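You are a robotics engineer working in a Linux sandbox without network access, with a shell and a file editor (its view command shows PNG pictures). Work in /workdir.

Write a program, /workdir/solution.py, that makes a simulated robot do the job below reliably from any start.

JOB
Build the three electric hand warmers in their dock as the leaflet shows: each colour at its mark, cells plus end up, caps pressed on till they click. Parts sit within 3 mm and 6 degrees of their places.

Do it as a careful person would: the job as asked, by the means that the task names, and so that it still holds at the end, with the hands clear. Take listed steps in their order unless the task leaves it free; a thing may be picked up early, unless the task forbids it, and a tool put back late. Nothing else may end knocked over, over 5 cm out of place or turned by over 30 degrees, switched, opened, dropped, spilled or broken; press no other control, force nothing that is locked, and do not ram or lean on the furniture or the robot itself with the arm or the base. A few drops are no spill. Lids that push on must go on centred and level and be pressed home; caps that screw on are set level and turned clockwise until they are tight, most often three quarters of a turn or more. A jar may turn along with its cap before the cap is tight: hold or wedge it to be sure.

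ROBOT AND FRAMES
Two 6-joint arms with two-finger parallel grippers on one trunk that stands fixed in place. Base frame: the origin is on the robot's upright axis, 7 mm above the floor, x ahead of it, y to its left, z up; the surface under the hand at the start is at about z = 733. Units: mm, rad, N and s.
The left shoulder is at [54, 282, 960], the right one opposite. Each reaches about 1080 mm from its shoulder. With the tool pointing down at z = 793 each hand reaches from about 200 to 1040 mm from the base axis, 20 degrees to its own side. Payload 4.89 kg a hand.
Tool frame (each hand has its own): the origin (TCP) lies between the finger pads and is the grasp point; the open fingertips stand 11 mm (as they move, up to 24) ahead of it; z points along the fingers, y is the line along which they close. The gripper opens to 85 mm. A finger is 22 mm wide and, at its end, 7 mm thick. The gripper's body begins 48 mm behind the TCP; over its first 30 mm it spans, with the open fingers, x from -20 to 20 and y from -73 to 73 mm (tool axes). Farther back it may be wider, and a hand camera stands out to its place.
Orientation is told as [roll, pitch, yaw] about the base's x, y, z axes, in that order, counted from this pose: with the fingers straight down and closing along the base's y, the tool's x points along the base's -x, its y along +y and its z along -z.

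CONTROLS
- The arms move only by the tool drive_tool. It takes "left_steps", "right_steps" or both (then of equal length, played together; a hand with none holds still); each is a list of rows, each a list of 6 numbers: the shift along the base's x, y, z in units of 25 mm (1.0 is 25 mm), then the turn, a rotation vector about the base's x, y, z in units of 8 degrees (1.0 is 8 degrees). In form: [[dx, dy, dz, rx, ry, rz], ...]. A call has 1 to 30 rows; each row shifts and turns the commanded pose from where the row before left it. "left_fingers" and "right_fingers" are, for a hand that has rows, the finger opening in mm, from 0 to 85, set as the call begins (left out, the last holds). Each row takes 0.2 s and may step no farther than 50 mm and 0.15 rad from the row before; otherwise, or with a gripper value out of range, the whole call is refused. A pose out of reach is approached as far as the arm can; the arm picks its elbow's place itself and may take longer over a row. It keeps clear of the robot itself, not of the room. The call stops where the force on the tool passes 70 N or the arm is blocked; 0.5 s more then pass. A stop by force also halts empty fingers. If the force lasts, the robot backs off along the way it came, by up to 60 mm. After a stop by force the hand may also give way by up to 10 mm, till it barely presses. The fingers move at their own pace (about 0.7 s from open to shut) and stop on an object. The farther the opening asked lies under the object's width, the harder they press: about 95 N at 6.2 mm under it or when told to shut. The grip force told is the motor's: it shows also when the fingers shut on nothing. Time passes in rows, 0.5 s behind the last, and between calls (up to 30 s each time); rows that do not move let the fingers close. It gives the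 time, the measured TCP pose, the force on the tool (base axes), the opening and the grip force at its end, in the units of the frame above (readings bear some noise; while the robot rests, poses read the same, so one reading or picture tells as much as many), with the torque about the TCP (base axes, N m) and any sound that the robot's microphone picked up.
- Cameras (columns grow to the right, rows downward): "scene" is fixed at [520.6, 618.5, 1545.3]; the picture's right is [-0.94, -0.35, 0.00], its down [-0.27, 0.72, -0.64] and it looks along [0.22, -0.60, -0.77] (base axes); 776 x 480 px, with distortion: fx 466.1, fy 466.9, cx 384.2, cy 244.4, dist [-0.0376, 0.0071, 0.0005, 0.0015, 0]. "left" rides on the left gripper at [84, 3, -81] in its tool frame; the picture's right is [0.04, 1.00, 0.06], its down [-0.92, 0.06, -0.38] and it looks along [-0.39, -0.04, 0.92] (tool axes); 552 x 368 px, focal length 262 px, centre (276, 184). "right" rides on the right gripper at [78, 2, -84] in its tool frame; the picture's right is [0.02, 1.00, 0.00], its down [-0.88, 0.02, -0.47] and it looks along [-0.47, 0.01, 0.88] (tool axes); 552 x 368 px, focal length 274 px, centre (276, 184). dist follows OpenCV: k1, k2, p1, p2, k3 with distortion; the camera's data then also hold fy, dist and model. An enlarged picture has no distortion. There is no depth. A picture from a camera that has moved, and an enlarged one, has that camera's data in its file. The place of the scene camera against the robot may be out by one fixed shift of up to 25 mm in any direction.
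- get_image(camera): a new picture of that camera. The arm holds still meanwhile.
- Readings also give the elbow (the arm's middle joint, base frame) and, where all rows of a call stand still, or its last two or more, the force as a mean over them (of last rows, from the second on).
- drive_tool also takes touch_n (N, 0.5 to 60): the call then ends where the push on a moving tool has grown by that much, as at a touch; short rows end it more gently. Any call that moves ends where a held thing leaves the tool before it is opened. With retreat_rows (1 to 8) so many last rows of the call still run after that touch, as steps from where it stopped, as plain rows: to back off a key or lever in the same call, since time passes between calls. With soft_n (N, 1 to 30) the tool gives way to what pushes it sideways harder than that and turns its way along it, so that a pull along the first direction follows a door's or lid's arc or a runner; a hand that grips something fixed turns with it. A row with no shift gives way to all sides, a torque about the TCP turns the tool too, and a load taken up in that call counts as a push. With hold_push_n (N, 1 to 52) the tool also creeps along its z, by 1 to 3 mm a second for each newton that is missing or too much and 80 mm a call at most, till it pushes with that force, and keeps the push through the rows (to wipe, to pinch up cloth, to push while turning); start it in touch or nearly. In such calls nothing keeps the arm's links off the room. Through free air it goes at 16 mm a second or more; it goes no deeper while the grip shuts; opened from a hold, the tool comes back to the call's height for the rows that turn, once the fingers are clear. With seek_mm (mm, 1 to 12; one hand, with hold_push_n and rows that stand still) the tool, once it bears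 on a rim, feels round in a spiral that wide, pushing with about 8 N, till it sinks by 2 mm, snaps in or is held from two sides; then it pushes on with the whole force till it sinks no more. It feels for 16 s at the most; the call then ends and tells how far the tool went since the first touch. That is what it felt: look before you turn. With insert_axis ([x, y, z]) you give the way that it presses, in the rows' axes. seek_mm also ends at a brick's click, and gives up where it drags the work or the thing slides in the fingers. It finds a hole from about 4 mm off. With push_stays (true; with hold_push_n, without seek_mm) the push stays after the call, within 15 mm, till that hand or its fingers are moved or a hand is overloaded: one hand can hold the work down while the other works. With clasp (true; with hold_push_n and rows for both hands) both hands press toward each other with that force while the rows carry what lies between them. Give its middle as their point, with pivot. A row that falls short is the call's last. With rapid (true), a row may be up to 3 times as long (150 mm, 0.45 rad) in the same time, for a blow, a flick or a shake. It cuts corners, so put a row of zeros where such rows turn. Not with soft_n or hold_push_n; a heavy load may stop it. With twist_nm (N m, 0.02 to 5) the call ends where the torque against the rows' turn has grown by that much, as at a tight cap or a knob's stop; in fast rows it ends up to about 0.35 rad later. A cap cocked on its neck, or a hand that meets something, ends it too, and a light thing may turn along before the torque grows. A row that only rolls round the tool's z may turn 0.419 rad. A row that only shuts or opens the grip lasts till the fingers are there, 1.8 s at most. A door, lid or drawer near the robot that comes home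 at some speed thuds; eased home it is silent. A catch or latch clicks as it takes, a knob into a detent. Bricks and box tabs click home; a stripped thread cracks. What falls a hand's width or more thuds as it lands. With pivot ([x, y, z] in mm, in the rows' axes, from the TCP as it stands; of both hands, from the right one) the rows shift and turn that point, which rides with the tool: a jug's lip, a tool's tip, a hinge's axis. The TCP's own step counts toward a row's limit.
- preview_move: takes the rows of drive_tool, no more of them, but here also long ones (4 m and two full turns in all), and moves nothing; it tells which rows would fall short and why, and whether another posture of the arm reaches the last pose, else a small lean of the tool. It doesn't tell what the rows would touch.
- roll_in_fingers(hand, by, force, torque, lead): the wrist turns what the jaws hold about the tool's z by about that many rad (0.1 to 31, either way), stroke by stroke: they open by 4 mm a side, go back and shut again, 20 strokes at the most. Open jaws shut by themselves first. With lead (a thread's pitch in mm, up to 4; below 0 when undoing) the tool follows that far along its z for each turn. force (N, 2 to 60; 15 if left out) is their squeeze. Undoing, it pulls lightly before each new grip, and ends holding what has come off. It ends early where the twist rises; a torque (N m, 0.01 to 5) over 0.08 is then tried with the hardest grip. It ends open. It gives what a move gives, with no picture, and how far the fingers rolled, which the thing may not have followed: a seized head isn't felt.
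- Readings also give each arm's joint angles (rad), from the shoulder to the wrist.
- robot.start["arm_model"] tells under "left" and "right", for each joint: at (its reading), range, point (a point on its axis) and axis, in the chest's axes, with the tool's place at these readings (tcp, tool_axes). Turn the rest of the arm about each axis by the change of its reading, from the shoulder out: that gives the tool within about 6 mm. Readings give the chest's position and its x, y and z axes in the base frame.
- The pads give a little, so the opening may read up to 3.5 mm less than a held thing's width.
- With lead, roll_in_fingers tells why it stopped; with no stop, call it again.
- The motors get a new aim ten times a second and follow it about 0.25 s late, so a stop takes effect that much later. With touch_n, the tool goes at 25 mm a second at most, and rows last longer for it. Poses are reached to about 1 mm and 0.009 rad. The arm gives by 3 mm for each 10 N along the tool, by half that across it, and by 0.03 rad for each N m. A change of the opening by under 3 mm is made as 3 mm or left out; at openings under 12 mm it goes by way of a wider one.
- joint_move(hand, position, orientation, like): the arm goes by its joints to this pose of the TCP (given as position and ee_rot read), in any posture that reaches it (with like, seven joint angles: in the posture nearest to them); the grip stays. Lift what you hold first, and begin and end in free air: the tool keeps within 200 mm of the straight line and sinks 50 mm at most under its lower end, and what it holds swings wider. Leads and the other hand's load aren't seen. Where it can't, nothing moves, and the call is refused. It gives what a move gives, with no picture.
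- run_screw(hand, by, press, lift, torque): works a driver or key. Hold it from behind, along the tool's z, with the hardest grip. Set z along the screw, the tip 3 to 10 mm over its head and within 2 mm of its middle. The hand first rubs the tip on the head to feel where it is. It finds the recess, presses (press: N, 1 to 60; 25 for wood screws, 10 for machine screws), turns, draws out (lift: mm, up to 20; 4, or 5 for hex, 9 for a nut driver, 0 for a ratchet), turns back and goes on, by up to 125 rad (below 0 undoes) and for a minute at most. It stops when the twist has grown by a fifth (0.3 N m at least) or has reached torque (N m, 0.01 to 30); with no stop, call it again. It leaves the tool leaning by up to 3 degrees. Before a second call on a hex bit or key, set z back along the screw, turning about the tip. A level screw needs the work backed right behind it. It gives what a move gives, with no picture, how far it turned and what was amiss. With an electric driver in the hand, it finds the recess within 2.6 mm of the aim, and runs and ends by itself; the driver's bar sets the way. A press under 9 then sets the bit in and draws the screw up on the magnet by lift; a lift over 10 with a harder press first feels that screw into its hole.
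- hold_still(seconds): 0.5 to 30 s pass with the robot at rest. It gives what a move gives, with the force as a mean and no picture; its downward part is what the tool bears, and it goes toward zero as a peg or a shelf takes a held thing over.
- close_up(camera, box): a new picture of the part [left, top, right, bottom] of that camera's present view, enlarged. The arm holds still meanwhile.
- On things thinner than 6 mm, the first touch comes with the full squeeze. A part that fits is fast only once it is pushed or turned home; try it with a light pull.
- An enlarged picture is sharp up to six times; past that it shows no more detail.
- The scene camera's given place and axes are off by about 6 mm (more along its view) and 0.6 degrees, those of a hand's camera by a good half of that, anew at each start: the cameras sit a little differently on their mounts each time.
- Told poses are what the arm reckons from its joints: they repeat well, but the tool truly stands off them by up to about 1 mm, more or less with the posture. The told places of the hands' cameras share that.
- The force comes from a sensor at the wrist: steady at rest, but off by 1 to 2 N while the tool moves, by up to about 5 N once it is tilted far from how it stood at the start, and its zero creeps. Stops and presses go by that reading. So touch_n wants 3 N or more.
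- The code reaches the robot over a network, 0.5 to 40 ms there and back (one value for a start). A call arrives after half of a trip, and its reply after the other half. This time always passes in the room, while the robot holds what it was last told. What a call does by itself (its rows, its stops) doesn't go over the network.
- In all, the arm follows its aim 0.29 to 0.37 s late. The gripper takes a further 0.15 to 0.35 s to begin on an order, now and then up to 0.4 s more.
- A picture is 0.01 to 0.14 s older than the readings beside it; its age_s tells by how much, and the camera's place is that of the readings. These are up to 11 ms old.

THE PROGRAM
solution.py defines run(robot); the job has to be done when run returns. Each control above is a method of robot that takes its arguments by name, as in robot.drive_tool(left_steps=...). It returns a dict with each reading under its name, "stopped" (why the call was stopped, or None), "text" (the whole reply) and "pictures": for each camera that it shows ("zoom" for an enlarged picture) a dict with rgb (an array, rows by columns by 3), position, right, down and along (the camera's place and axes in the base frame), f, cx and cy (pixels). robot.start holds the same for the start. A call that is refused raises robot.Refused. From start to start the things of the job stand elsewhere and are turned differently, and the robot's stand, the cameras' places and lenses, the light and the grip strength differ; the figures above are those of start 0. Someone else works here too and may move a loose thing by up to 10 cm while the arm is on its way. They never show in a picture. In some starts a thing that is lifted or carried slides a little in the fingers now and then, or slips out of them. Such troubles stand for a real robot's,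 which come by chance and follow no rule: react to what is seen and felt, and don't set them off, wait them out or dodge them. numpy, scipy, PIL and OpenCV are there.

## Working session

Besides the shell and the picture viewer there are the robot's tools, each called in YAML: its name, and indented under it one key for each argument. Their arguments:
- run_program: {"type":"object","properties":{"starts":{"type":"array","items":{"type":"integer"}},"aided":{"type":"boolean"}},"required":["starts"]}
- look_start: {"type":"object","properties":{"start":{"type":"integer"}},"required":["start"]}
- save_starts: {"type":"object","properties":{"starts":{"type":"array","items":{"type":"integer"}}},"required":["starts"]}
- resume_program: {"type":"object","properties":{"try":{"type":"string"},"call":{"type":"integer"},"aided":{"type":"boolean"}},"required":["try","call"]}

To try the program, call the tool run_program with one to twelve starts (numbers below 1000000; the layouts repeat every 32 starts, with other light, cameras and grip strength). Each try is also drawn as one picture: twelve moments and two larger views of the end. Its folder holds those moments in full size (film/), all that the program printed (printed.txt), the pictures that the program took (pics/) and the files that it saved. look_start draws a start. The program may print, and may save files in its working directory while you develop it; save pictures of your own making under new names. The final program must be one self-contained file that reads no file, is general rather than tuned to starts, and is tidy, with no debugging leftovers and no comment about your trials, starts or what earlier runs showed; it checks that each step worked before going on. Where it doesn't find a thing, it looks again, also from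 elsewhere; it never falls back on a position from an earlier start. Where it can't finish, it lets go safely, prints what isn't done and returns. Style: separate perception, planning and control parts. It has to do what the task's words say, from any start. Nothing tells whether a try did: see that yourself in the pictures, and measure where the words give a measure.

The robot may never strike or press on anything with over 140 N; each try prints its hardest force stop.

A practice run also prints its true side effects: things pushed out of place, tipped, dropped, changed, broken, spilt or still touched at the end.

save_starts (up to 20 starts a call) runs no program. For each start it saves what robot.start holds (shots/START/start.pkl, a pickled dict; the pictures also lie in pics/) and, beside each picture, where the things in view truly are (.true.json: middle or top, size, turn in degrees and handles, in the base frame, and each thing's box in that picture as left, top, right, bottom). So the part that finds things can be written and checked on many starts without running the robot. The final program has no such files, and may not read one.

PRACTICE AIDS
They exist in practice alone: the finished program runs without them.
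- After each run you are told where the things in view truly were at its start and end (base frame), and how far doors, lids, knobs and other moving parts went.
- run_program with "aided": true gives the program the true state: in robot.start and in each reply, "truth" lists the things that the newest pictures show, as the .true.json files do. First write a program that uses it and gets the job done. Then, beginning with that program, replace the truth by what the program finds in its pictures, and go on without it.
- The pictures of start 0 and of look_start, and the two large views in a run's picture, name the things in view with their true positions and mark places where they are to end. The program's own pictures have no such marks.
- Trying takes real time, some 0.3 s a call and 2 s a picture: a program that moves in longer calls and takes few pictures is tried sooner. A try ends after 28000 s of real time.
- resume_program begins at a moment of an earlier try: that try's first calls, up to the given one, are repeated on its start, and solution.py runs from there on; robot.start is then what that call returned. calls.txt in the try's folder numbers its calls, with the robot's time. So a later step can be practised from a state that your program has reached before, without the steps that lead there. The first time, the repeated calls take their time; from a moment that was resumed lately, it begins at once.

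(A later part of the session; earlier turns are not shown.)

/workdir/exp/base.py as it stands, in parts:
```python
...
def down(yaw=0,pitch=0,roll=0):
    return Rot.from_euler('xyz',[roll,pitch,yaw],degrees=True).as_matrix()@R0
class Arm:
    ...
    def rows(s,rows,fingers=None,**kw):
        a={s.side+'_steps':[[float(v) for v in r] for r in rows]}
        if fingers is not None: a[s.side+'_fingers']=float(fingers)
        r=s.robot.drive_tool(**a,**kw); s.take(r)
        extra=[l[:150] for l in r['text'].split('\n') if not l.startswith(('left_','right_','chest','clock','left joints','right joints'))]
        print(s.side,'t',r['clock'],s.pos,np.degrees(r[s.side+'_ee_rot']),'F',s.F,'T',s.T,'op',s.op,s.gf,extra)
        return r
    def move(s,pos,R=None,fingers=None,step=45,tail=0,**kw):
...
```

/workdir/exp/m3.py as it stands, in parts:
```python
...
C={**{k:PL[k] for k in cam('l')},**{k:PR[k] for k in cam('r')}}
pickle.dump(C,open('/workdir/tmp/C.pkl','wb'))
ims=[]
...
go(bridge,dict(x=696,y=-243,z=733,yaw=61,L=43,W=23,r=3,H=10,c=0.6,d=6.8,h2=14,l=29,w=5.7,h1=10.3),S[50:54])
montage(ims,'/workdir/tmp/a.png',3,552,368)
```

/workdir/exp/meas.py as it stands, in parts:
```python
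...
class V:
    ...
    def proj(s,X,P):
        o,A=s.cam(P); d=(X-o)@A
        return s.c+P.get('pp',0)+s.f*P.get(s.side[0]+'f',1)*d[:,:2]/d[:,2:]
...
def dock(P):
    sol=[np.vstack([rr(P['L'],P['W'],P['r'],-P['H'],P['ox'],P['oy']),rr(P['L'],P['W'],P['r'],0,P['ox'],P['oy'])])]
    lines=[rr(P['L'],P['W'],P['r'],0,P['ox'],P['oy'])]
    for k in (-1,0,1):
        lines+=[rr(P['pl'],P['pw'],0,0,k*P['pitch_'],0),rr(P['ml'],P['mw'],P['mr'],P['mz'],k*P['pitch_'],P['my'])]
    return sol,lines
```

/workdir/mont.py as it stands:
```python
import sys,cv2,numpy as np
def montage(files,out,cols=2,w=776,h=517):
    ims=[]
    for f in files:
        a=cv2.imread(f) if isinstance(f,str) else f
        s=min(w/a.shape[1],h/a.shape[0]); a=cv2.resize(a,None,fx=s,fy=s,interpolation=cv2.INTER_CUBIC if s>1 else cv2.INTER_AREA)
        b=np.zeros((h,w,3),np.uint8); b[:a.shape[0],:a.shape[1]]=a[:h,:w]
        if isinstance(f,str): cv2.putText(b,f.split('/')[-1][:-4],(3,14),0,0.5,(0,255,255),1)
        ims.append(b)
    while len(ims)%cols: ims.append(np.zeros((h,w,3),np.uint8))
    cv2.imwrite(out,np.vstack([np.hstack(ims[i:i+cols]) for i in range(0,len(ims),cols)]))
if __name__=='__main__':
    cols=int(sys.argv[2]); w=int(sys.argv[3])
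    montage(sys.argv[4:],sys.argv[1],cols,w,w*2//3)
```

run_program:
  starts: [0]
  aided: true

```text
start 0: the program ran to its end; ended at 105 s after 117 calls; force stops 0; side effects: none; picture: runs/007_start0/film.png
truly, at the start (base frame, mm): pink heater core middle [903.0, 325.0, 772.0], turned 75.0 degrees; pink metal shell middle [904.0, 400.0, 763.0], turned -44.0 degrees; rechargeable cell middle [986.0, -191.0, 764.0], turned -7.0 degrees; rechargeable cell middle [951.0, -243.0, 770.0], turned -25.0 degrees; contact bridge middle [696.0, -243.0, 740.0], turned -119.0 degrees; teal heater core middle [833.0, 225.0, 769.0], turned -72.0 degrees; teal metal shell middle [719.0, 414.0, 760.0], turned 5.0 degrees; rechargeable cell middle [948.0, -366.0, 770.0], turned -173.0 degrees; rechargeable cell middle [854.0, -199.0, 770.0], turned 37.0 degrees; contact bridge middle [691.0, -333.0, 740.0], turned 39.0 degrees; purple heater core middle [890.0, 227.0, 769.0], turned 34.0 degrees; purple metal shell middle [853.0, 379.0, 760.0], turned 11.0 degrees; rechargeable cell middle [836.0, -252.0, 770.0], turned 92.0 degrees; rechargeable cell middle [822.0, -367.0, 770.0], turned -13.0 degrees; contact bridge middle [797.0, -329.0, 746.0], turned -123.0 degrees; pink warmer cap middle [830.0, 290.0, 755.0], turned -106.0 degrees
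truly, at the end (base frame, mm): pink heater core middle [903.0, 325.0, 772.0], turned 75.0 degrees; pink metal shell middle [904.0, 400.0, 763.0], turned -44.0 degrees; rechargeable cell middle [986.0, -191.0, 764.0], turned -7.0 degrees; rechargeable cell middle [951.0, -243.0, 770.0], turned -25.0 degrees; contact bridge middle [696.0, -243.0, 740.0], turned -119.0 degrees; teal heater core middle [833.0, 225.0, 769.0], turned -72.0 degrees; teal metal shell middle [719.0, 414.0, 760.0], turned 5.0 degrees; rechargeable cell middle [948.0, -366.0, 770.0], turned -173.0 degrees; rechargeable cell middle [854.0, -199.0, 770.0], turned 37.0 degrees; contact bridge middle [691.0, -333.0, 740.0], turned 39.0 degrees; purple heater core middle [890.0, 227.0, 769.0], turned 34.0 degrees; purple metal shell middle [853.0, 379.0, 760.0], turned 11.0 degrees; rechargeable cell middle [836.0, -252.0, 770.0], turned 92.0 degrees; rechargeable cell middle [822.0, -367.0, 770.0], turned -13.0 degrees; contact bridge middle [797.0, -329.0, 746.0], turned -123.0 degrees; pink warmer cap middle [830.0, 290.0, 755.0], turned -106.0 degrees
 1.8  1.7  1.7  1.7  0.7  0.7  0.8  0.8  0.7 -0.3 -0.2]
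 [-0.1 -0.1 -0.1 -0.1 -0.1 -0.1 -0.1 -0.1 -0.1 -0.1 -0.1 -0.1 -0.1 -0.1 -0.1 -0.1 -0.1 -0.1]
 [-0.2 -0.2 -0.2 -0.2 -0.2 -0.2 -0.2 -0.2 -0.2 -0.2 -0.2 -0.2 -0.2 -0.2 -0.2 -0.2 -0.2 -0.2]
 [-0.1 -0.1 -0.1 -0.1 -0.1 -0.1 -0.1 -0.1 -0.1 -0.1 -0.1 -0.1 -0.1 -0.1 -0.1 -0.1 -0.1 -0.1]]
3
[[-0.1 -0.1 -0.1 -0.1 -0.1 -0.1  0.  -0.1 -0.1 -0.1 -0.1 -0.1 -0.1 -0.1 -0.1 -0.1 -0.1 -0.1]
 [ 0.6  0.6  0.5  0.5  0.5  0.5  0.4  0.4  0.4  0.4  0.4  0.4  0.5  0.5  0.5  0.5  0.6  0.4]
 [-0.2 -0.2 -0.2 -0.2 -0.2 -0.2 -0.2 -0.2 -0.2 -0.2 -0.2 -0.2 -0.2 -0.2 -0.2 -0.2 -0.1 -0.1]
 [-0.1 -0.1  0.4  0.4  0.4  0.4  0.9  0.9  0.9  0.9  0.9  0.9  0.4  0.4  0.4  0.4 -0.1 -0.1]
 [-0.2 -0.2 -0.3 -0.3 -0.3 -0.3 -0.5 -0.5 -0.5 -0.5 -0.5 -0.5 -0.3 -0.3 -0.3 -0.3 -0.2 -0.2]
 [-0.1 -0.1 -0.1 -0.1 -0.1 -0.1 -0.1 -0.1 -0.1 -0.1 -0.1 -0.1 -0.1 -0.1 -0.1 -0.1 -0.1 -0.1]]
5
[[-0.1 -0.1 -0.1 -0.1 -0.1 -0.1 -0.1 -0.1 -0.1 -0.1 -0.1 -0.1 -0.1 -0.1 -0.1 -0.1 -0.1 -0.1]
 [ 0.5  0.5  0.5  0.5  0.5  0.5  0.5  0.5  0.5  0.5  0.5  0.5  0.5  0.5  0.5  0.5  0.5  0.5]
 [-0.1 -0.1 -0.1 -0.1 -0.1 -0.1 -0.1 -0.1 -0.1 -0.1 -0.1 -0.1 -0.1 -0.1 -0.1 -0.1 -0.1 -0.1]
 [-0.1 -0.1 -0.1 -0.1 -0.1 -0.1 -0.1 -0.1 -0.1 -0.1 -0.1 -0.1 -0.1 -0.1 -0.1 -0.1 -0.1 -0.1]
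 [-0.2 -0.2 -0.2 -0.2 -0.2 -0.2 -0.2 -0.2 -0.2 -0.2 -0.2 -0.2 -0.2 -0.2 -0.2 -0.2 -0.2 -0.2]
 [-0.1  0.4  0.4  0.4  0.4  0.9  0.9  0.9  0.9  0.9  0.9  0.9  0.9  0.4  0.4  0.4  0.4 -0.1]]
[657.2, 138.0, 899.8] [-0.003, 0.005, 1.086]
[657.2, 137.9, 899.8] [-0.002, 0.005, 1.084]
[799.9, 100.6, 900.2] [0.007, 0.004, 0.66]
[799.7, 100.6, 899.8] [0.003, 0.0, 0.661]
[658.6, 137.7, 899.6] [-0.002, 0.0, 1.079]
[657.3, 137.9, 899.9] [-0.003, 0.0, 1.079]
[800.1, 100.0, 899.5] [0.002, 0.002, 0.663]
[800.0, 100.4, 899.2] [-0.001, 0.0, 0.663]
[658.1, 137.4, 900.2] [0.004, 0.0, 1.082]
[657.0, 137.8, 900.4] [0.004, 0.0, 1.082]
[799.7, 99.9, 900.5] [0.003, 0.002, 0.661]
[799.5, 100.2, 899.6] [0.002, 0.0, 0.663]
{'stopped': None, 'text': 'left hand would fall short: row 2 (row 2: joint 3 at its end (1 is at the shoulder); short by 90.0 mm and 0.0 rad; no clear posture reaches the last pose from here)', 'left hand would fall short': 'row 2 (row 2: joint 3 at its end (1 is at the shoulder); short by 90.0 mm and 0.0 rad; no clear posture reaches the last pose from here)', 'pictures': {}}
{'stopped': None, 'text': 'taken', 'taken': ''}
pic 0.27317237854003906
call 0.5508592605590821
call20 3.0532642602920532
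cpu 0.5970101600000001
```

```bash
cd /workdir; head -20 runs/007_start0/printed.txt | awk 'NR<=5 || (NR>=9&&NR<=12) || (NR>=16&&NR<=19)'
cat > exp/m4.py <<'EOF'
from meas import *
S=[V(e) for e in pickle.load(open('/workdir/runs/006_start0/S.pkl','rb'))]
C=pickle.load(open('/workdir/tmp/C.pkl','rb'))
ims=[]
for v,ax in ((S[0],0),(S[1],1),(S[2],1),(S[3],1)):
    pos,R,op=v.e['other']
    zz,aa=np.meshgrid(np.arange(35,-205,-1/3.2),np.arange(-110,110,1/3.2))
    X=pos+zz.reshape(-1,1)*R[:,2]+aa.reshape(-1,1)*R[:,ax]
    U=v.proj(X,C).reshape(*zz.shape,2).astype(np.float32)
    im=cv2.remap(v.rgb[...,::-1],U[...,0],U[...,1],cv2.INTER_CUBIC); im=(255*(im/255.)**0.6).astype(np.uint8)
    for z in range(20,-201,-20):
        c=int((35-z)*3.2); cv2.line(im,(c,0),(c,2000),(0,200,255),1); cv2.putText(im,str(z),(c+2,12),0,.4,(0,0,255))
    for a in range(-100,101,20):
        c=int((a+110)*3.2); cv2.line(im,(0,c),(2000,c),(0,200,255),1); cv2.putText(im,str(a),(2,c-2),0,.4,(0,0,255))
    ims.append(im)
montage(ims,'/workdir/tmp/a.png',2,768,704)
EOF
cd exp; python3 m4.py
```

```text
left t 2.8 [799.7 100.6 899.6] [-0.11 -0.17 37.87] F [ 0.6  0.4 -0.6] T [-0.06  0.09  0.  ] op 85.2 0.1 []
0
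[[-0.3 -0.3 -0.3  0.6  0.5  1.   1.   1.   1.9  1.9  1.   1.   1.   1.   1.   1.  -0.3 -0.3]
 [ 0.7  0.7  0.7  0.8  0.8 -0.2 -0.1 -0.1  0.4  0.4  0.   0.   0.   0.   0.   0.   0.6  0.6]
 [-0.4 -0.4 -0.4 -0.4 -0.3 -0.6 -0.6 -0.6 -0.5 -0.4 -0.3 -0.3 -0.3 -0.3 -0.3 -0.3 -0.3 -0.4]
1
[[-0.3 -0.3 -0.3 -0.3 -0.3 -0.3 -0.3 -0.3  0.4  0.3  0.3  0.3  0.3 -0.5 -0.2 -0.1 -0.1 -0.1]
 [ 0.6  0.6  0.6  0.6  1.5  1.5  1.5  1.5  1.9  1.9  1.9  1.9  1.9  1.4  0.6  0.7  0.7  0.7]
 [-0.4 -0.4 -0.4 -0.4 -0.6 -0.6 -0.6 -0.6 -0.6 -0.4 -0.5 -0.5 -0.5 -0.2 -0.3 -0.2 -0.2 -0.2]
2
[[-0.1 -0.1 -0.2 -0.1 -0.1 -0.1 -0.1 -0.2 -0.1 -0.1 -0.1  0.   0.   0.   0.   0.  -0.1 -0.1]
 [ 0.7  0.7  0.5  0.5  0.5  0.5  0.5  0.6  0.6  0.6  0.6  0.6  0.6  0.6  0.6  0.6  0.6  0.6]
 [-0.2 -0.2  0.7  0.6  0.6  0.6  0.6  1.8  1.7  1.7  1.7  0.7  0.7  0.8  0.8  0.7 -0.3 -0.2]
```

View /workdir/tmp/a.png

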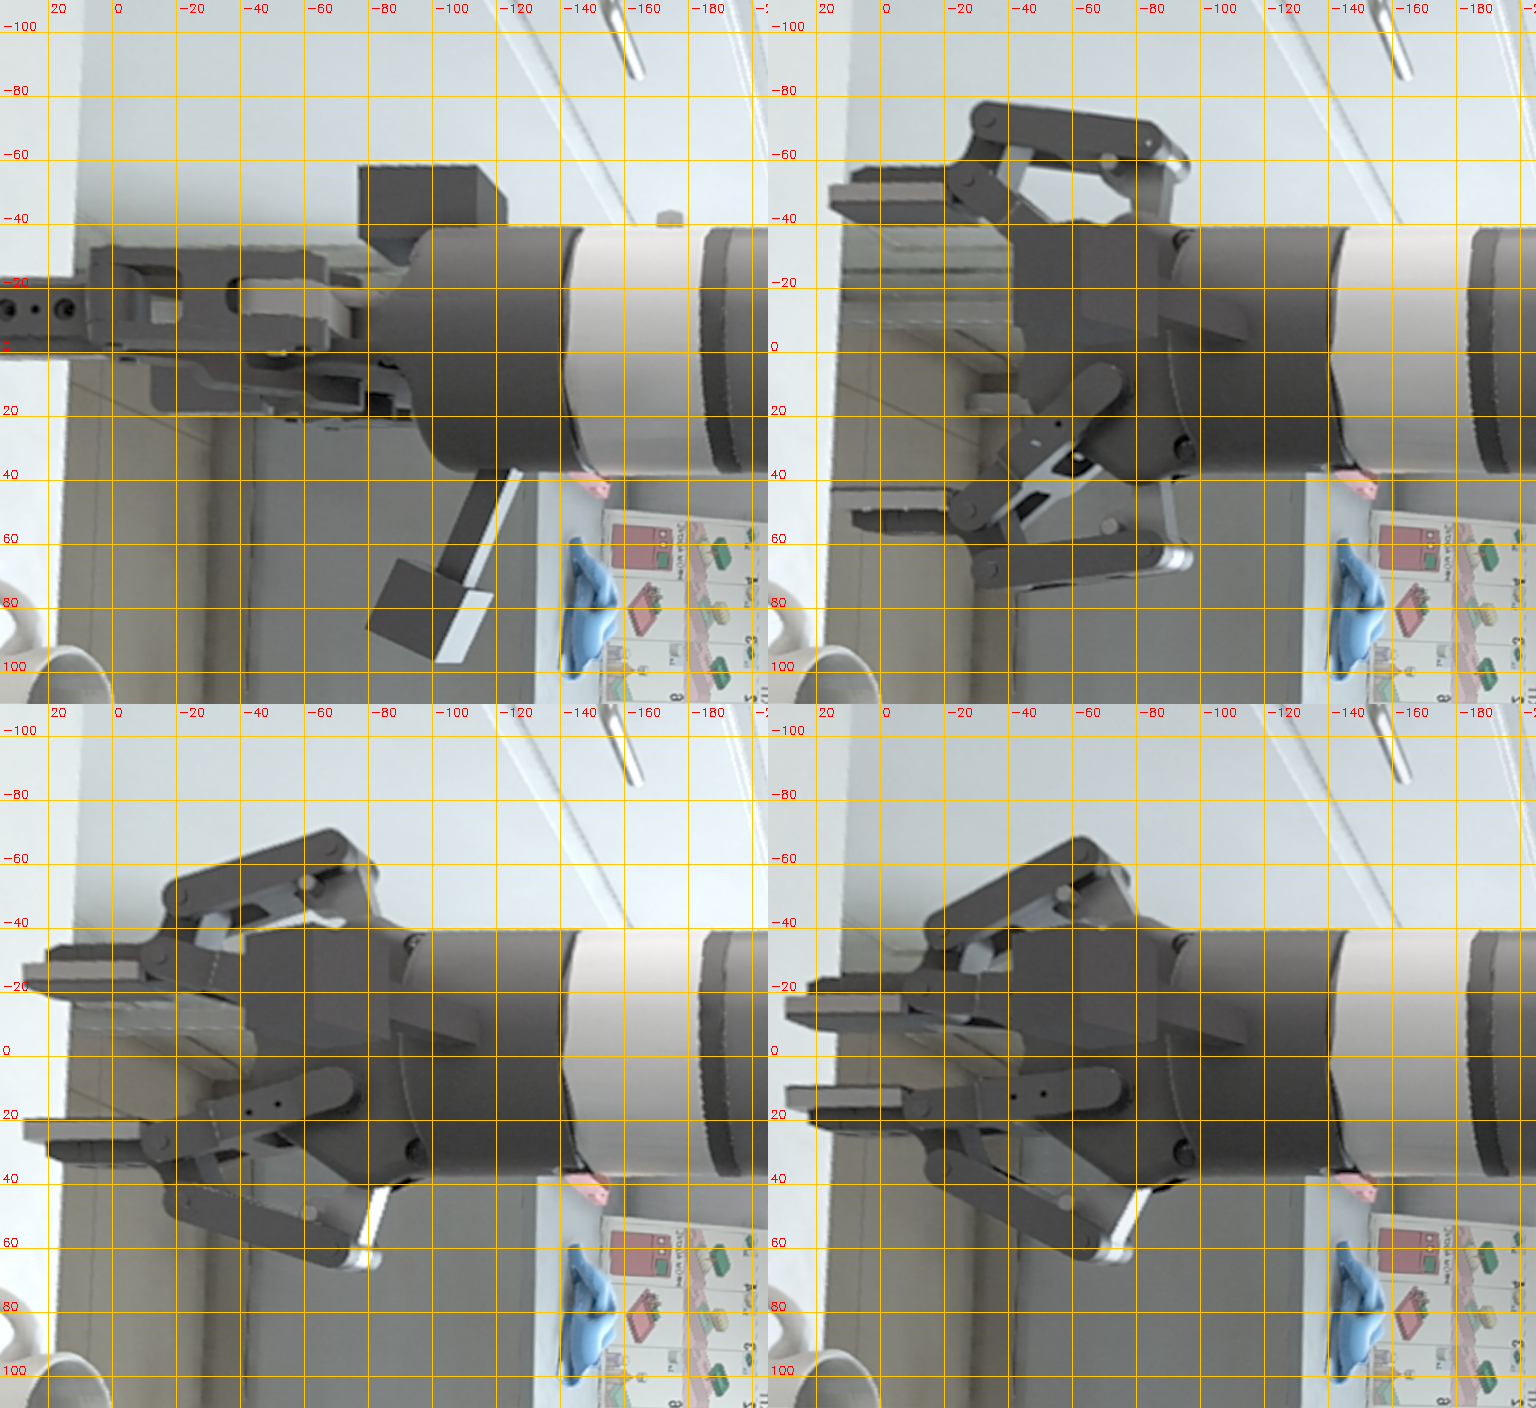

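```bash
cd /workdir
python3 - <<'EOF'
import cv2,numpy as np,json,pickle
d='runs/003_start0/pics/'
for a,b in (('009_left','010_zoom'),('013_left','014_zoom'),('016_left','017_zoom'),('027_right','028_zoom'),('031_right','032_zoom')):
    A=cv2.imread(d+a+'.png').astype(float);B=cv2.imread(d+b+'.png').astype(float);ja=json.load(open(d+a+'.json'));jb=json.load(open(d+b+'.json'))
    k=jb['f']/ja['f']; M=np.array([[k,0,jb['cx']-k*ja['cx']],[0,k,jb['cy']-k*ja['cy']]]); W=cv2.warpAffine(A,M,(552,368))
    print(a,np.median((B/(W+1e-3)).reshape(-1,3),0).round(3))
from scipy.spatial.transform import Rotation as Rot
R0=np.diag([-1.,1,-1])
for s in range(12):
    d=pickle.load(open(f'shots/{s}/start.pkl','rb'))
    o=[]
    for side,sg in (('left',1),('right',-1)):
        p=np.array(d[side+'_position']);R=Rot.from_euler('xyz',d[side+'_ee_rot']).as_matrix()@R0;c=d['pictures'][side]
        p5=p-242*R[:,2]; b=np.array([60,420*sg,960]); h=(p5-b)[:2]; az=np.arctan2(h[1],h[0])+sg*np.arcsin(134.0/np.linalg.norm(h))
        e=np.array([np.cos(az),np.sin(az),0]); p4=p5-100*e; r=np.hypot((p4-b)@e,(p4-b)[2])
        o+=[(R.T@(c['position']-p)).round(0),np.degrees(np.arcsin((R.T@c['along'])[:2])).round(0),round(az+sg*d[side+'_joint angles'][0],3),round(np.arccos((r*r-425**2-392**2)/2/425/392)-d[side+'_joint angles'][3],3)]
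    print(s,*o,d['chest position'])
EOF
```

```text
009_left [1.197 1.225 1.241]
013_left [1.244 1.279 1.274]
016_left [1.297 1.321 1.338]
027_right [1.279 1.241 1.276]
031_right [1.329 1.267 1.324]
0 [ 85.   4. -81.] [-23.  -2.] -0.001 -0.0 [ 78.   2. -84.] [-28.   1.] -0.0 -0.0 [-0.2, 0.1, 960.1]
1 [ 82.  -3. -82.] [-26.   4.] -0.0 0.001 [ 77.  -6. -84.] [-30.  -2.] 0.0 -0.0 [-0.0, -0.2, 960.0]
2 [ 77.   7. -80.] [-21.  -3.] -0.001 -0.002 [ 83.  -1. -86.] [-27.   4.] -0.0 0.001 [-0.0, -0.1, 960.2]
3 [ 79.   5. -82.] [-21.  -0.] -0.001 0.001 [ 84.  -4. -80.] [-29.  -2.] -0.0 0.001 [0.1, 0.1, 959.9]
4 [ 81.   1. -85.] [-23.   0.] 0.0 -0.001 [ 77.   3. -81.] [-22.  -0.] -0.0 -0.0 [0.1, -0.2, 959.8]
5 [ 76.  -1. -81.] [-21.  -3.] -0.001 -0.0 [ 79.  -1. -85.] [-25.  -2.] -0.001 -0.0 [0.0, 0.0, 960.0]
6 [ 84.  -3. -85.] [-26.  -4.] -0.0 -0.0 [ 79.  -6. -81.] [-21.  -1.] 0.001 -0.0 [-0.0, 0.3, 960.1]
7 [ 84.   4. -84.] [-30.   1.] -0.0 -0.001 [ 86.  -5. -85.] [-24.  -3.] 0.0 -0.001 [0.1, 0.1, 960.1]
8 [ 77.   6. -82.] [-29.   1.] -0.001 -0.0 [ 79.   6. -81.] [-22.  -2.] -0.0 0.0 [-0.1, 0.1, 960.0]
9 [ 77.   3. -81.] [-23.   2.] 0.001 0.0 [ 82.   1. -80.] [-28.   3.] 0.001 0.0 [0.0, -0.0, 960.1]
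10 [ 78.   2. -84.] [-28.  -2.] -0.0 0.001 [ 81.   0. -85.] [-21.   2.] 0.001 0.0 [0.0, -0.0, 960.0]
11 [ 76.   6. -79.] [-22.  -1.] -0.0 -0.001 [ 79.  -2. -83.] [-30.  -3.] 0.001 -0.001 [0.1, 0.1, 960.0]
```

```bash
cd /workdir && cat > exp/e6.py <<'EOF'
def reach(side,p,R):
    sg=1 if side=='left' else -1
    p5=p-242*R[:,2]; b=np.array([60,420*sg,960]); h=(p5-b)[:2]; az=np.arctan2(h[1],h[0])+sg*np.arcsin(134.0/np.linalg.norm(h))
    e=np.array([np.cos(az),np.sin(az),0]); n=np.array([-e[1],e[0],0]); u=np.cross(R[:,2],n); u/=np.linalg.norm(u); p4=p5-100*u
    return np.hypot((p4-b)@e,(p4-b)[2])
def run(robot):
    L=Arm(robot,'left'); R=Arm(robot,'right')
    S=[]; T={}
    def keep(tag,A):
        r=robot.get_image(camera=A.side)
        for t in r['truth']: T[(t['name'],tuple(t['centre']))]=t
        S.append(dict(tag=tag,side=A.side,pos=A.pos.copy(),R=A.R.copy(),op=A.op,pic=r['pictures'][A.side]))
    def go(A,p,yaw,pitch=0):
        p=np.array(p,float); b=np.array([60,420 if A.side=='left' else -420,p[2]])
        while reach(A.side,p,down(yaw,pitch))>800: p+=(b-p)*0.005
        y0=np.degrees(A.r[A.side+'_ee_rot'][2])
        if abs(yaw-y0)>170: A.move((p+A.pos)/2,down((yaw+y0)/2))
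        A.move(p,down(yaw,pitch),tail=2,step=49)
    tr=robot.start['truth']
    cl=np.mean([t['centre'] for t in tr if t['name'].split()[-1] in('core','shell','cap')],0)[:2]
    cr=np.mean([t['centre'] for t in tr if t['name'].split()[-1] in('cell','bridge')],0)[:2]
    mid=(cl+cr)/2; u=(cl-cr)/np.linalg.norm(cl-cr); n=np.array([u[1],-u[0]]); y0=np.degrees(np.arctan2(n[1],n[0]))
    for A,sg in ((L,1),(R,-1)):
        go(A,[500,sg*330-60,1120],-sg*15,-10); keep('look',A)
    for A,sg in ((L,1),(R,-1)):
        for t,d,yaw in [(420,-230,0),(250,-230,0),(80,-230,0),(80,-90,0),(250,-90,0),(420,-90,0),(420,50,0),(250,50,0),(80,50,0),(150,50,-140),(290,50,-140),(400,20,-120)]:
            go(A,[*(mid+sg*t*u+d*n),1010],y0+sg*yaw); keep('survey',A)
        go(A,[500,sg*330-60,1120],0)
    pickle.dump((S,list(T.values()),robot.start),open('S.pkl','wb'))
EOF
sed -e "s/^        print(s.side,'t'/        if extra: print(s.side,'t'/" exp/base.py > tmp/base_q.py; cat tmp/base_q.py exp/e6.py > solution.py
```

```text
(no output)
```

run_program:
  starts: [0,1,2,3,6,7,9,10]
  aided: true

```text
start 0: the program ran to its end; ended at 60 s after 54 calls; force stops 0; side effects: none; picture: runs/008_start0/film.png
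truly, at the start (base frame, mm): pink heater core middle [903.0, 325.0, 772.0], turned 75.0 degrees; pink metal shell middle [904.0, 400.0, 763.0], turned -44.0 degrees; rechargeable cell middle [986.0, -191.0, 764.0], turned -7.0 degrees; rechargeable cell middle [951.0, -243.0, 770.0], turned -25.0 degrees; contact bridge middle [696.0, -243.0, 740.0], turned -119.0 degrees; teal heater core middle [833.0, 225.0, 769.0], turned -72.0 degrees; teal metal shell middle [719.0, 414.0, 760.0], turned 5.0 degrees; rechargeable cell middle [948.0, -366.0, 770.0], turned -173.0 degrees; rechargeable cell middle [854.0, -199.0, 770.0], turned 37.0 degrees; contact bridge middle [691.0, -333.0, 740.0], turned 39.0 degrees; purple heater core middle [890.0, 227.0, 769.0], turned 34.0 degrees; purple metal shell middle [853.0, 379.0, 760.0], turned 11.0 degrees; rechargeable cell middle [836.0, -252.0, 770.0], turned 92.0 degrees; rechargeable cell middle [822.0, -367.0, 770.0], turned -13.0 degrees; contact bridge middle [797.0, -329.0, 746.0], turned -123.0 degrees; pink warmer cap middle [830.0, 290.0, 755.0], turned -106.0 degrees
truly, at the end (base frame, mm): pink heater core middle [903.0, 325.0, 772.0], turned 75.0 degrees; pink metal shell middle [904.0, 400.0, 763.0], turned -44.0 degrees; rechargeable cell middle [986.0, -191.0, 764.0], turned -7.0 degrees; rechargeable cell middle [951.0, -243.0, 770.0], turned -25.0 degrees; contact bridge middle [696.0, -243.0, 740.0], turned -119.0 degrees; teal heater core middle [833.0, 225.0, 769.0], turned -72.0 degrees; teal metal shell middle [719.0, 414.0, 760.0], turned 5.0 degrees; rechargeable cell middle [948.0, -366.0, 770.0], turned -173.0 degrees; rechargeable cell middle [854.0, -199.0, 770.0], turned 37.0 degrees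; contact bridge middle [691.0, -333.0, 740.0], turned 39.0 degrees; purple heater core middle [890.0, 227.0, 769.0], turned 34.0 degrees; purple metal shell middle [853.0, 379.0, 760.0], turned 11.0 degrees; rechargeable cell middle [836.0, -252.0, 770.0], turned 92.0 degrees; rechargeable cell middle [822.0, -367.0, 770.0], turned -13.0 degrees; contact bridge middle [797.0, -329.0, 746.0], turned -123.0 degrees; pink warmer cap middle [830.0, 290.0, 755.0], turned -106.0 degrees

start 1: the program ran to its end; ended at 61 s after 54 calls; force stops 0; side effects: none; picture: runs/008_start1/film.png
truly, at the start (base frame, mm): pink heater core middle [701.0, 298.0, 785.0], turned 109.0 degrees; pink metal shell middle [818.0, 397.0, 775.0], turned 95.0 degrees; rechargeable cell middle [928.0, -283.0, 786.0], turned -110.0 degrees; rechargeable cell middle [949.0, -317.0, 786.0], turned 88.0 degrees; contact bridge middle [736.0, -360.0, 754.0], turned 83.0 degrees; teal heater core middle [882.0, 408.0, 785.0], turned 44.0 degrees; teal metal shell middle [724.0, 213.0, 777.0], turned 27.0 degrees; rechargeable cell middle [1006.0, -378.0, 786.0], turned 144.0 degrees; rechargeable cell middle [897.0, -231.0, 786.0], turned 22.0 degrees; contact bridge middle [674.0, -372.0, 754.0], turned 72.0 degrees; purple heater core middle [766.0, 315.0, 785.0], turned -99.0 degrees; purple metal shell middle [883.0, 219.0, 775.0], turned 65.0 degrees; rechargeable cell middle [900.0, -308.0, 786.0], turned 69.0 degrees; rechargeable cell middle [903.0, -386.0, 786.0], turned 129.0 degrees; contact bridge middle [717.0, -435.0, 754.0], turned 169.0 degrees; pink warmer cap middle [590.0, 386.0, 764.0], turned 62.0 degrees
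truly, at the end (base frame, mm): pink heater core middle [701.0, 298.0, 785.0], turned 109.0 degrees; pink metal shell middle [818.0, 397.0, 775.0], turned 95.0 degrees; rechargeable cell middle [928.0, -283.0, 786.0], turned -110.0 degrees; rechargeable cell middle [949.0, -317.0, 786.0], turned 88.0 degrees; contact bridge middle [736.0, -360.0, 754.0], turned 83.0 degrees; teal heater core middle [882.0, 408.0, 785.0], turned 44.0 degrees; teal metal shell middle [724.0, 213.0, 777.0], turned 27.0 degrees; rechargeable cell middle [1006.0, -378.0, 786.0], turned 144.0 degrees; rechargeable cell middle [897.0, -231.0, 786.0], turned 22.0 degrees; contact bridge middle [674.0, -372.0, 754.0], turned 72.0 degrees; purple heater core middle [766.0, 315.0, 785.0], turned -99.0 degrees; purple metal shell middle [883.0, 219.0, 775.0], turned 65.0 degrees; rechargeable cell middle [900.0, -308.0, 786.0], turned 69.0 degrees; rechargeable cell middle [903.0, -386.0, 786.0], turned 129.0 degrees; contact bridge middle [717.0, -435.0, 754.0], turned 169.0 degrees; pink warmer cap middle [590.0, 386.0, 764.0], turned 62.0 degrees

start 2: the program ran to its end; ended at 59 s after 54 calls; force stops 0; side effects: none; picture: runs/008_start2/film.png
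truly, at the start (base frame, mm): pink heater core middle [892.0, 402.0, 776.0], turned 151.0 degrees; pink metal shell middle [810.0, 282.0, 763.0], turned -146.0 degrees; rechargeable cell middle [959.0, -153.0, 774.0], turned -64.0 degrees; rechargeable cell middle [957.0, -251.0, 774.0], turned -37.0 degrees; contact bridge middle [731.0, -319.0, 742.0], turned 113.0 degrees; teal heater core middle [702.0, 410.0, 773.0], turned 55.0 degrees; teal metal shell middle [853.0, 448.0, 763.0], turned 143.0 degrees; rechargeable cell middle [1061.0, -294.0, 768.0], turned 1.0 degrees; rechargeable cell middle [888.0, -168.0, 774.0], turned -10.0 degrees; contact bridge middle [829.0, -330.0, 748.0], turned -42.0 degrees; purple heater core middle [792.0, 385.0, 773.0], turned 40.0 degrees; purple metal shell middle [890.0, 293.0, 763.0], turned 127.0 degrees; rechargeable cell middle [905.0, -244.0, 774.0], turned -60.0 degrees; rechargeable cell middle [903.0, -344.0, 774.0], turned 180.0 degrees; contact bridge middle [779.0, -216.0, 748.0], turned 107.0 degrees; pink warmer cap middle [766.0, 444.0, 760.0], turned 58.0 degrees
truly, at the end (base frame, mm): pink heater core middle [892.0, 402.0, 776.0], turned 151.0 degrees; pink metal shell middle [810.0, 282.0, 763.0], turned -146.0 degrees; rechargeable cell middle [959.0, -153.0, 774.0], turned -64.0 degrees; rechargeable cell middle [957.0, -251.0, 774.0], turned -37.0 degrees; contact bridge middle [731.0, -319.0, 742.0], turned 113.0 degrees; teal heater core middle [702.0, 410.0, 773.0], turned 55.0 degrees; teal metal shell middle [853.0, 448.0, 763.0], turned 143.0 degrees; rechargeable cell middle [1061.0, -294.0, 768.0], turned 1.0 degrees; rechargeable cell middle [888.0, -168.0, 774.0], turned -10.0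 degrees; contact bridge middle [829.0, -330.0, 748.0], turned -42.0 degrees; purple heater core middle [792.0, 385.0, 773.0], turned 40.0 degrees; purple metal shell middle [890.0, 293.0, 763.0], turned 127.0 degrees; rechargeable cell middle [905.0, -244.0, 774.0], turned -60.0 degrees; rechargeable cell middle [903.0, -344.0, 774.0], turned 180.0 degrees; contact bridge middle [779.0, -216.0, 748.0], turned 107.0 degrees; pink warmer cap middle [766.0, 444.0, 760.0], turned 58.0 degrees

start 3: the program ran to its end; ended at 61 s after 54 calls; force stops 0; side effects: none; picture: runs/008_start3/film.png
truly, at the start (base frame, mm): pink heater core middle [716.0, 365.0, 782.0], turned 168.0 degrees; pink metal shell middle [893.0, 229.0, 772.0], turned -6.0 degrees; rechargeable cell middle [976.0, -161.0, 783.0], turned 71.0 degrees; rechargeable cell middle [1025.0, -251.0, 783.0], turned -147.0 degrees; contact bridge middle [716.0, -352.0, 751.0], turned -134.0 degrees; teal heater core middle [848.0, 323.0, 782.0], turned 147.0 degrees; teal metal shell middle [800.0, 212.0, 772.0], turned -114.0 degrees; rechargeable cell middle [1103.0, -391.0, 777.0], turned 168.0 degrees; rechargeable cell middle [930.0, -227.0, 783.0], turned -56.0 degrees; contact bridge middle [777.0, -398.0, 751.0], turned -143.0 degrees; purple heater core middle [860.0, 404.0, 782.0], turned -101.0 degrees; purple metal shell middle [768.0, 306.0, 772.0], turned 72.0 degrees; rechargeable cell middle [956.0, -274.0, 783.0], turned -91.0 degrees; rechargeable cell middle [1004.0, -281.0, 783.0], turned 64.0 degrees; contact bridge middle [738.0, -281.0, 751.0], turned -56.0 degrees; pink warmer cap middle [588.0, 314.0, 761.0], turned -177.0 degrees
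truly, at the end (base frame, mm): pink heater core middle [716.0, 365.0, 782.0], turned 168.0 degrees; pink metal shell middle [893.0, 229.0, 772.0], turned -6.0 degrees; rechargeable cell middle [976.0, -161.0, 783.0], turned 71.0 degrees; rechargeable cell middle [1025.0, -251.0, 783.0], turned -147.0 degrees; contact bridge middle [716.0, -352.0, 751.0], turned -134.0 degrees; teal heater core middle [848.0, 323.0, 782.0], turned 147.0 degrees; teal metal shell middle [800.0, 212.0, 772.0], turned -114.0 degrees; rechargeable cell middle [1103.0, -391.0, 777.0], turned 168.0 degrees; rechargeable cell middle [930.0, -227.0, 783.0], turned -56.0 degrees; contact bridge middle [777.0, -398.0, 751.0], turned -143.0 degrees; purple heater core middle [860.0, 404.0, 782.0], turned -101.0 degrees; purple metal shell middle [768.0, 306.0, 772.0], turned 72.0 degrees; rechargeable cell middle [956.0, -274.0, 783.0], turned -91.0 degrees; rechargeable cell middle [1004.0, -281.0, 783.0], turned 64.0 degrees; contact bridge middle [738.0, -281.0, 751.0], turned -56.0 degrees; pink warmer cap middle [588.0, 314.0, 761.0], turned -177.0 degrees

start 6: the program ran to its end; ended at 60 s after 54 calls; force stops 0; side effects: none; picture: runs/008_start6/film.png
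truly, at the start (base frame, mm): pink heater core middle [912.0, 291.0, 768.0], turned 22.0 degrees; pink metal shell middle [849.0, 152.0, 759.0], turned 52.0 degrees; rechargeable cell middle [903.0, -305.0, 768.0], turned 23.0 degrees; rechargeable cell middle [904.0, -395.0, 768.0], turned -92.0 degrees; contact bridge middle [739.0, -273.0, 745.0], turned 78.0 degrees; teal heater core middle [947.0, 226.0, 768.0], turned -143.0 degrees; teal metal shell middle [773.0, 143.0, 761.0], turned -127.0 degrees; rechargeable cell middle [840.0, -506.0, 763.0], turned -30.0 degrees; rechargeable cell middle [812.0, -284.0, 768.0], turned -123.0 degrees; contact bridge middle [606.0, -255.0, 739.0], turned -4.0 degrees; purple heater core middle [938.0, 157.0, 768.0], turned -60.0 degrees; purple metal shell middle [872.0, 229.0, 759.0], turned -138.0 degrees; rechargeable cell middle [845.0, -316.0, 768.0], turned 177.0 degrees; rechargeable cell middle [829.0, -405.0, 768.0], turned 63.0 degrees; contact bridge middle [749.0, -367.0, 745.0], turned -156.0 degrees; pink warmer cap middle [804.0, 272.0, 754.0], turned -13.0 degrees
truly, at the end (base frame, mm): pink heater core middle [912.0, 291.0, 768.0], turned 22.0 degrees; pink metal shell middle [849.0, 152.0, 759.0], turned 52.0 degrees; rechargeable cell middle [903.0, -305.0, 768.0], turned 23.0 degrees; rechargeable cell middle [904.0, -395.0, 768.0], turned -92.0 degrees; contact bridge middle [739.0, -273.0, 745.0], turned 78.0 degrees; teal heater core middle [947.0, 226.0, 768.0], turned -143.0 degrees; teal metal shell middle [773.0, 143.0, 761.0], turned -127.0 degrees; rechargeable cell middle [840.0, -506.0, 763.0], turned -30.0 degrees; rechargeable cell middle [812.0, -284.0, 768.0], turned -123.0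 degrees; contact bridge middle [606.0, -255.0, 739.0], turned -4.0 degrees; purple heater core middle [938.0, 157.0, 768.0], turned -60.0 degrees; purple metal shell middle [872.0, 229.0, 759.0], turned -138.0 degrees; rechargeable cell middle [845.0, -316.0, 768.0], turned 177.0 degrees; rechargeable cell middle [829.0, -405.0, 768.0], turned 63.0 degrees; contact bridge middle [749.0, -367.0, 745.0], turned -156.0 degrees; pink warmer cap middle [804.0, 272.0, 754.0], turned -13.0 degrees

start 7: the program ran to its end; ended at 60 s after 54 calls; force stops 0; side effects: none; picture: runs/008_start7/film.png
truly, at the start (base frame, mm): pink heater core middle [934.0, 140.0, 784.0], turned -45.0 degrees; pink metal shell middle [876.0, 290.0, 775.0], turned 136.0 degrees; rechargeable cell middle [873.0, -331.0, 784.0], turned -160.0 degrees; rechargeable cell middle [885.0, -406.0, 784.0], turned 149.0 degrees; contact bridge middle [687.0, -418.0, 761.0], turned 51.0 degrees; teal heater core middle [872.0, 144.0, 784.0], turned -7.0 degrees; teal metal shell middle [802.0, 194.0, 775.0], turned -103.0 degrees; rechargeable cell middle [907.0, -482.0, 779.0], turned 80.0 degrees; rechargeable cell middle [810.0, -316.0, 784.0], turned 170.0 degrees; contact bridge middle [730.0, -288.0, 761.0], turned -20.0 degrees; purple heater core middle [943.0, 240.0, 784.0], turned -10.0 degrees; purple metal shell middle [868.0, 199.0, 775.0], turned 10.0 degrees; rechargeable cell middle [794.0, -384.0, 784.0], turned 121.0 degrees; rechargeable cell middle [779.0, -451.0, 784.0], turned -95.0 degrees; contact bridge middle [635.0, -235.0, 755.0], turned -18.0 degrees; pink warmer cap middle [790.0, 328.0, 770.0], turned 89.0 degrees
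truly, at the end (base frame, mm): pink heater core middle [934.0, 140.0, 784.0], turned -45.0 degrees; pink metal shell middle [876.0, 290.0, 775.0], turned 136.0 degrees; rechargeable cell middle [873.0, -331.0, 784.0], turned -160.0 degrees; rechargeable cell middle [885.0, -406.0, 784.0], turned 149.0 degrees; contact bridge middle [687.0, -418.0, 761.0], turned 51.0 degrees; teal heater core middle [872.0, 144.0, 784.0], turned -7.0 degrees; teal metal shell middle [802.0, 194.0, 775.0], turned -103.0 degrees; rechargeable cell middle [907.0, -482.0, 779.0], turned 80.0 degrees; rechargeable cell middle [810.0, -316.0, 784.0], turned 170.0 degrees; contact bridge middle [730.0, -288.0, 761.0], turned -20.0 degrees; purple heater core middle [943.0, 240.0, 784.0], turned -10.0 degrees; purple metal shell middle [868.0, 199.0, 775.0], turned 10.0 degrees; rechargeable cell middle [794.0, -384.0, 784.0], turned 121.0 degrees; rechargeable cell middle [779.0, -451.0, 784.0], turned -95.0 degrees; contact bridge middle [635.0, -235.0, 755.0], turned -18.0 degrees; pink warmer cap middle [790.0, 328.0, 770.0], turned 89.0 degrees

start 9: the program ran to its end; ended at 61 s after 54 calls; force stops 0; side effects: none; picture: runs/008_start9/film.png
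truly, at the start (base frame, mm): pink heater core middle [850.0, 55.0, 771.0], turned 23.0 degrees; pink metal shell middle [909.0, 28.0, 761.0], turned -13.0 degrees; rechargeable cell middle [818.0, -461.0, 772.0], turned -100.0 degrees; rechargeable cell middle [826.0, -532.0, 772.0], turned -25.0 degrees; contact bridge middle [629.0, -481.0, 747.0], turned 165.0 degrees; teal heater core middle [920.0, 82.0, 771.0], turned -15.0 degrees; teal metal shell middle [910.0, 193.0, 761.0], turned 67.0 degrees; rechargeable cell middle [849.0, -557.0, 766.0], turned 121.0 degrees; rechargeable cell middle [778.0, -441.0, 772.0], turned -113.0 degrees; contact bridge middle [501.0, -441.0, 741.0], turned 77.0 degrees; purple heater core middle [965.0, 155.0, 771.0], turned -159.0 degrees; purple metal shell middle [841.0, 125.0, 761.0], turned 49.0 degrees; rechargeable cell middle [742.0, -472.0, 772.0], turned 87.0 degrees; rechargeable cell middle [731.0, -542.0, 772.0], turned -15.0 degrees; contact bridge middle [582.0, -385.0, 741.0], turned -69.0 degrees; pink warmer cap middle [625.0, 214.0, 751.0], turned -136.0 degrees
truly, at the end (base frame, mm): pink heater core middle [850.0, 55.0, 771.0], turned 23.0 degrees; pink metal shell middle [909.0, 28.0, 761.0], turned -13.0 degrees; rechargeable cell middle [818.0, -461.0, 772.0], turned -100.0 degrees; rechargeable cell middle [826.0, -532.0, 772.0], turned -25.0 degrees; contact bridge middle [629.0, -481.0, 747.0], turned 165.0 degrees; teal heater core middle [920.0, 82.0, 771.0], turned -15.0 degrees; teal metal shell middle [910.0, 193.0, 761.0], turned 67.0 degrees; rechargeable cell middle [849.0, -557.0, 766.0], turned 121.0 degrees; rechargeable cell middle [778.0, -441.0, 772.0], turned -113.0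 degrees; contact bridge middle [501.0, -441.0, 741.0], turned 77.0 degrees; purple heater core middle [965.0, 155.0, 771.0], turned -159.0 degrees; purple metal shell middle [841.0, 125.0, 761.0], turned 49.0 degrees; rechargeable cell middle [742.0, -472.0, 772.0], turned 87.0 degrees; rechargeable cell middle [731.0, -542.0, 772.0], turned -15.0 degrees; contact bridge middle [582.0, -385.0, 741.0], turned -69.0 degrees; pink warmer cap middle [625.0, 214.0, 751.0], turned -136.0 degrees

start 10: the program ran to its end; ended at 62 s after 54 calls; force stops 0; side effects: none; picture: runs/008_start10/film.png
truly, at the start (base frame, mm): pink heater core middle [903.0, -15.0, 771.0], turned -27.0 degrees; pink metal shell middle [757.0, -10.0, 761.0], turned 173.0 degrees; rechargeable cell middle [823.0, -487.0, 772.0], turned 28.0 degrees; rechargeable cell middle [763.0, -600.0, 772.0], turned 124.0 degrees; contact bridge middle [656.0, -576.0, 746.0], turned -110.0 degrees; teal heater core middle [895.0, -83.0, 771.0], turned -37.0 degrees; teal metal shell middle [881.0, 131.0, 763.0], turned 120.0 degrees; rechargeable cell middle [772.0, -673.0, 772.0], turned 18.0 degrees; rechargeable cell middle [720.0, -464.0, 772.0], turned 94.0 degrees; contact bridge middle [580.0, -410.0, 740.0], turned 133.0 degrees; purple heater core middle [820.0, 6.0, 771.0], turned 108.0 degrees; purple metal shell middle [853.0, 59.0, 761.0], turned 130.0 degrees; rechargeable cell middle [719.0, -519.0, 772.0], turned -126.0 degrees; rechargeable cell middle [704.0, -638.0, 772.0], turned -132.0 degrees; contact bridge middle [555.0, -597.0, 740.0], turned 104.0 degrees; pink warmer cap middle [604.0, 111.0, 750.0], turned 156.0 degrees
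truly, at the end (base frame, mm): pink heater core middle [903.0, -15.0, 771.0], turned -27.0 degrees; pink metal shell middle [757.0, -10.0, 761.0], turned 173.0 degrees; rechargeable cell middle [823.0, -487.0, 772.0], turned 28.0 degrees; rechargeable cell middle [763.0, -600.0, 772.0], turned 124.0 degrees; contact bridge middle [656.0, -576.0, 746.0], turned -110.0 degrees; teal heater core middle [895.0, -83.0, 771.0], turned -37.0 degrees; teal metal shell middle [881.0, 131.0, 763.0], turned 120.0 degrees; rechargeable cell middle [772.0, -673.0, 772.0], turned 18.0 degrees; rechargeable cell middle [720.0, -464.0, 772.0], turned 94.0 degrees; contact bridge middle [580.0, -410.0, 740.0], turned 133.0 degrees; purple heater core middle [820.0, 6.0, 771.0], turned 108.0 degrees; purple metal shell middle [853.0, 59.0, 761.0], turned 130.0 degrees; rechargeable cell middle [719.0, -519.0, 772.0], turned -126.0 degrees; rechargeable cell middle [704.0, -638.0, 772.0], turned -132.0 degrees; contact bridge middle [555.0, -597.0, 740.0], turned 104.0 degrees; pink warmer cap middle [604.0, 111.0, 750.0], turned 156.0 degrees
```

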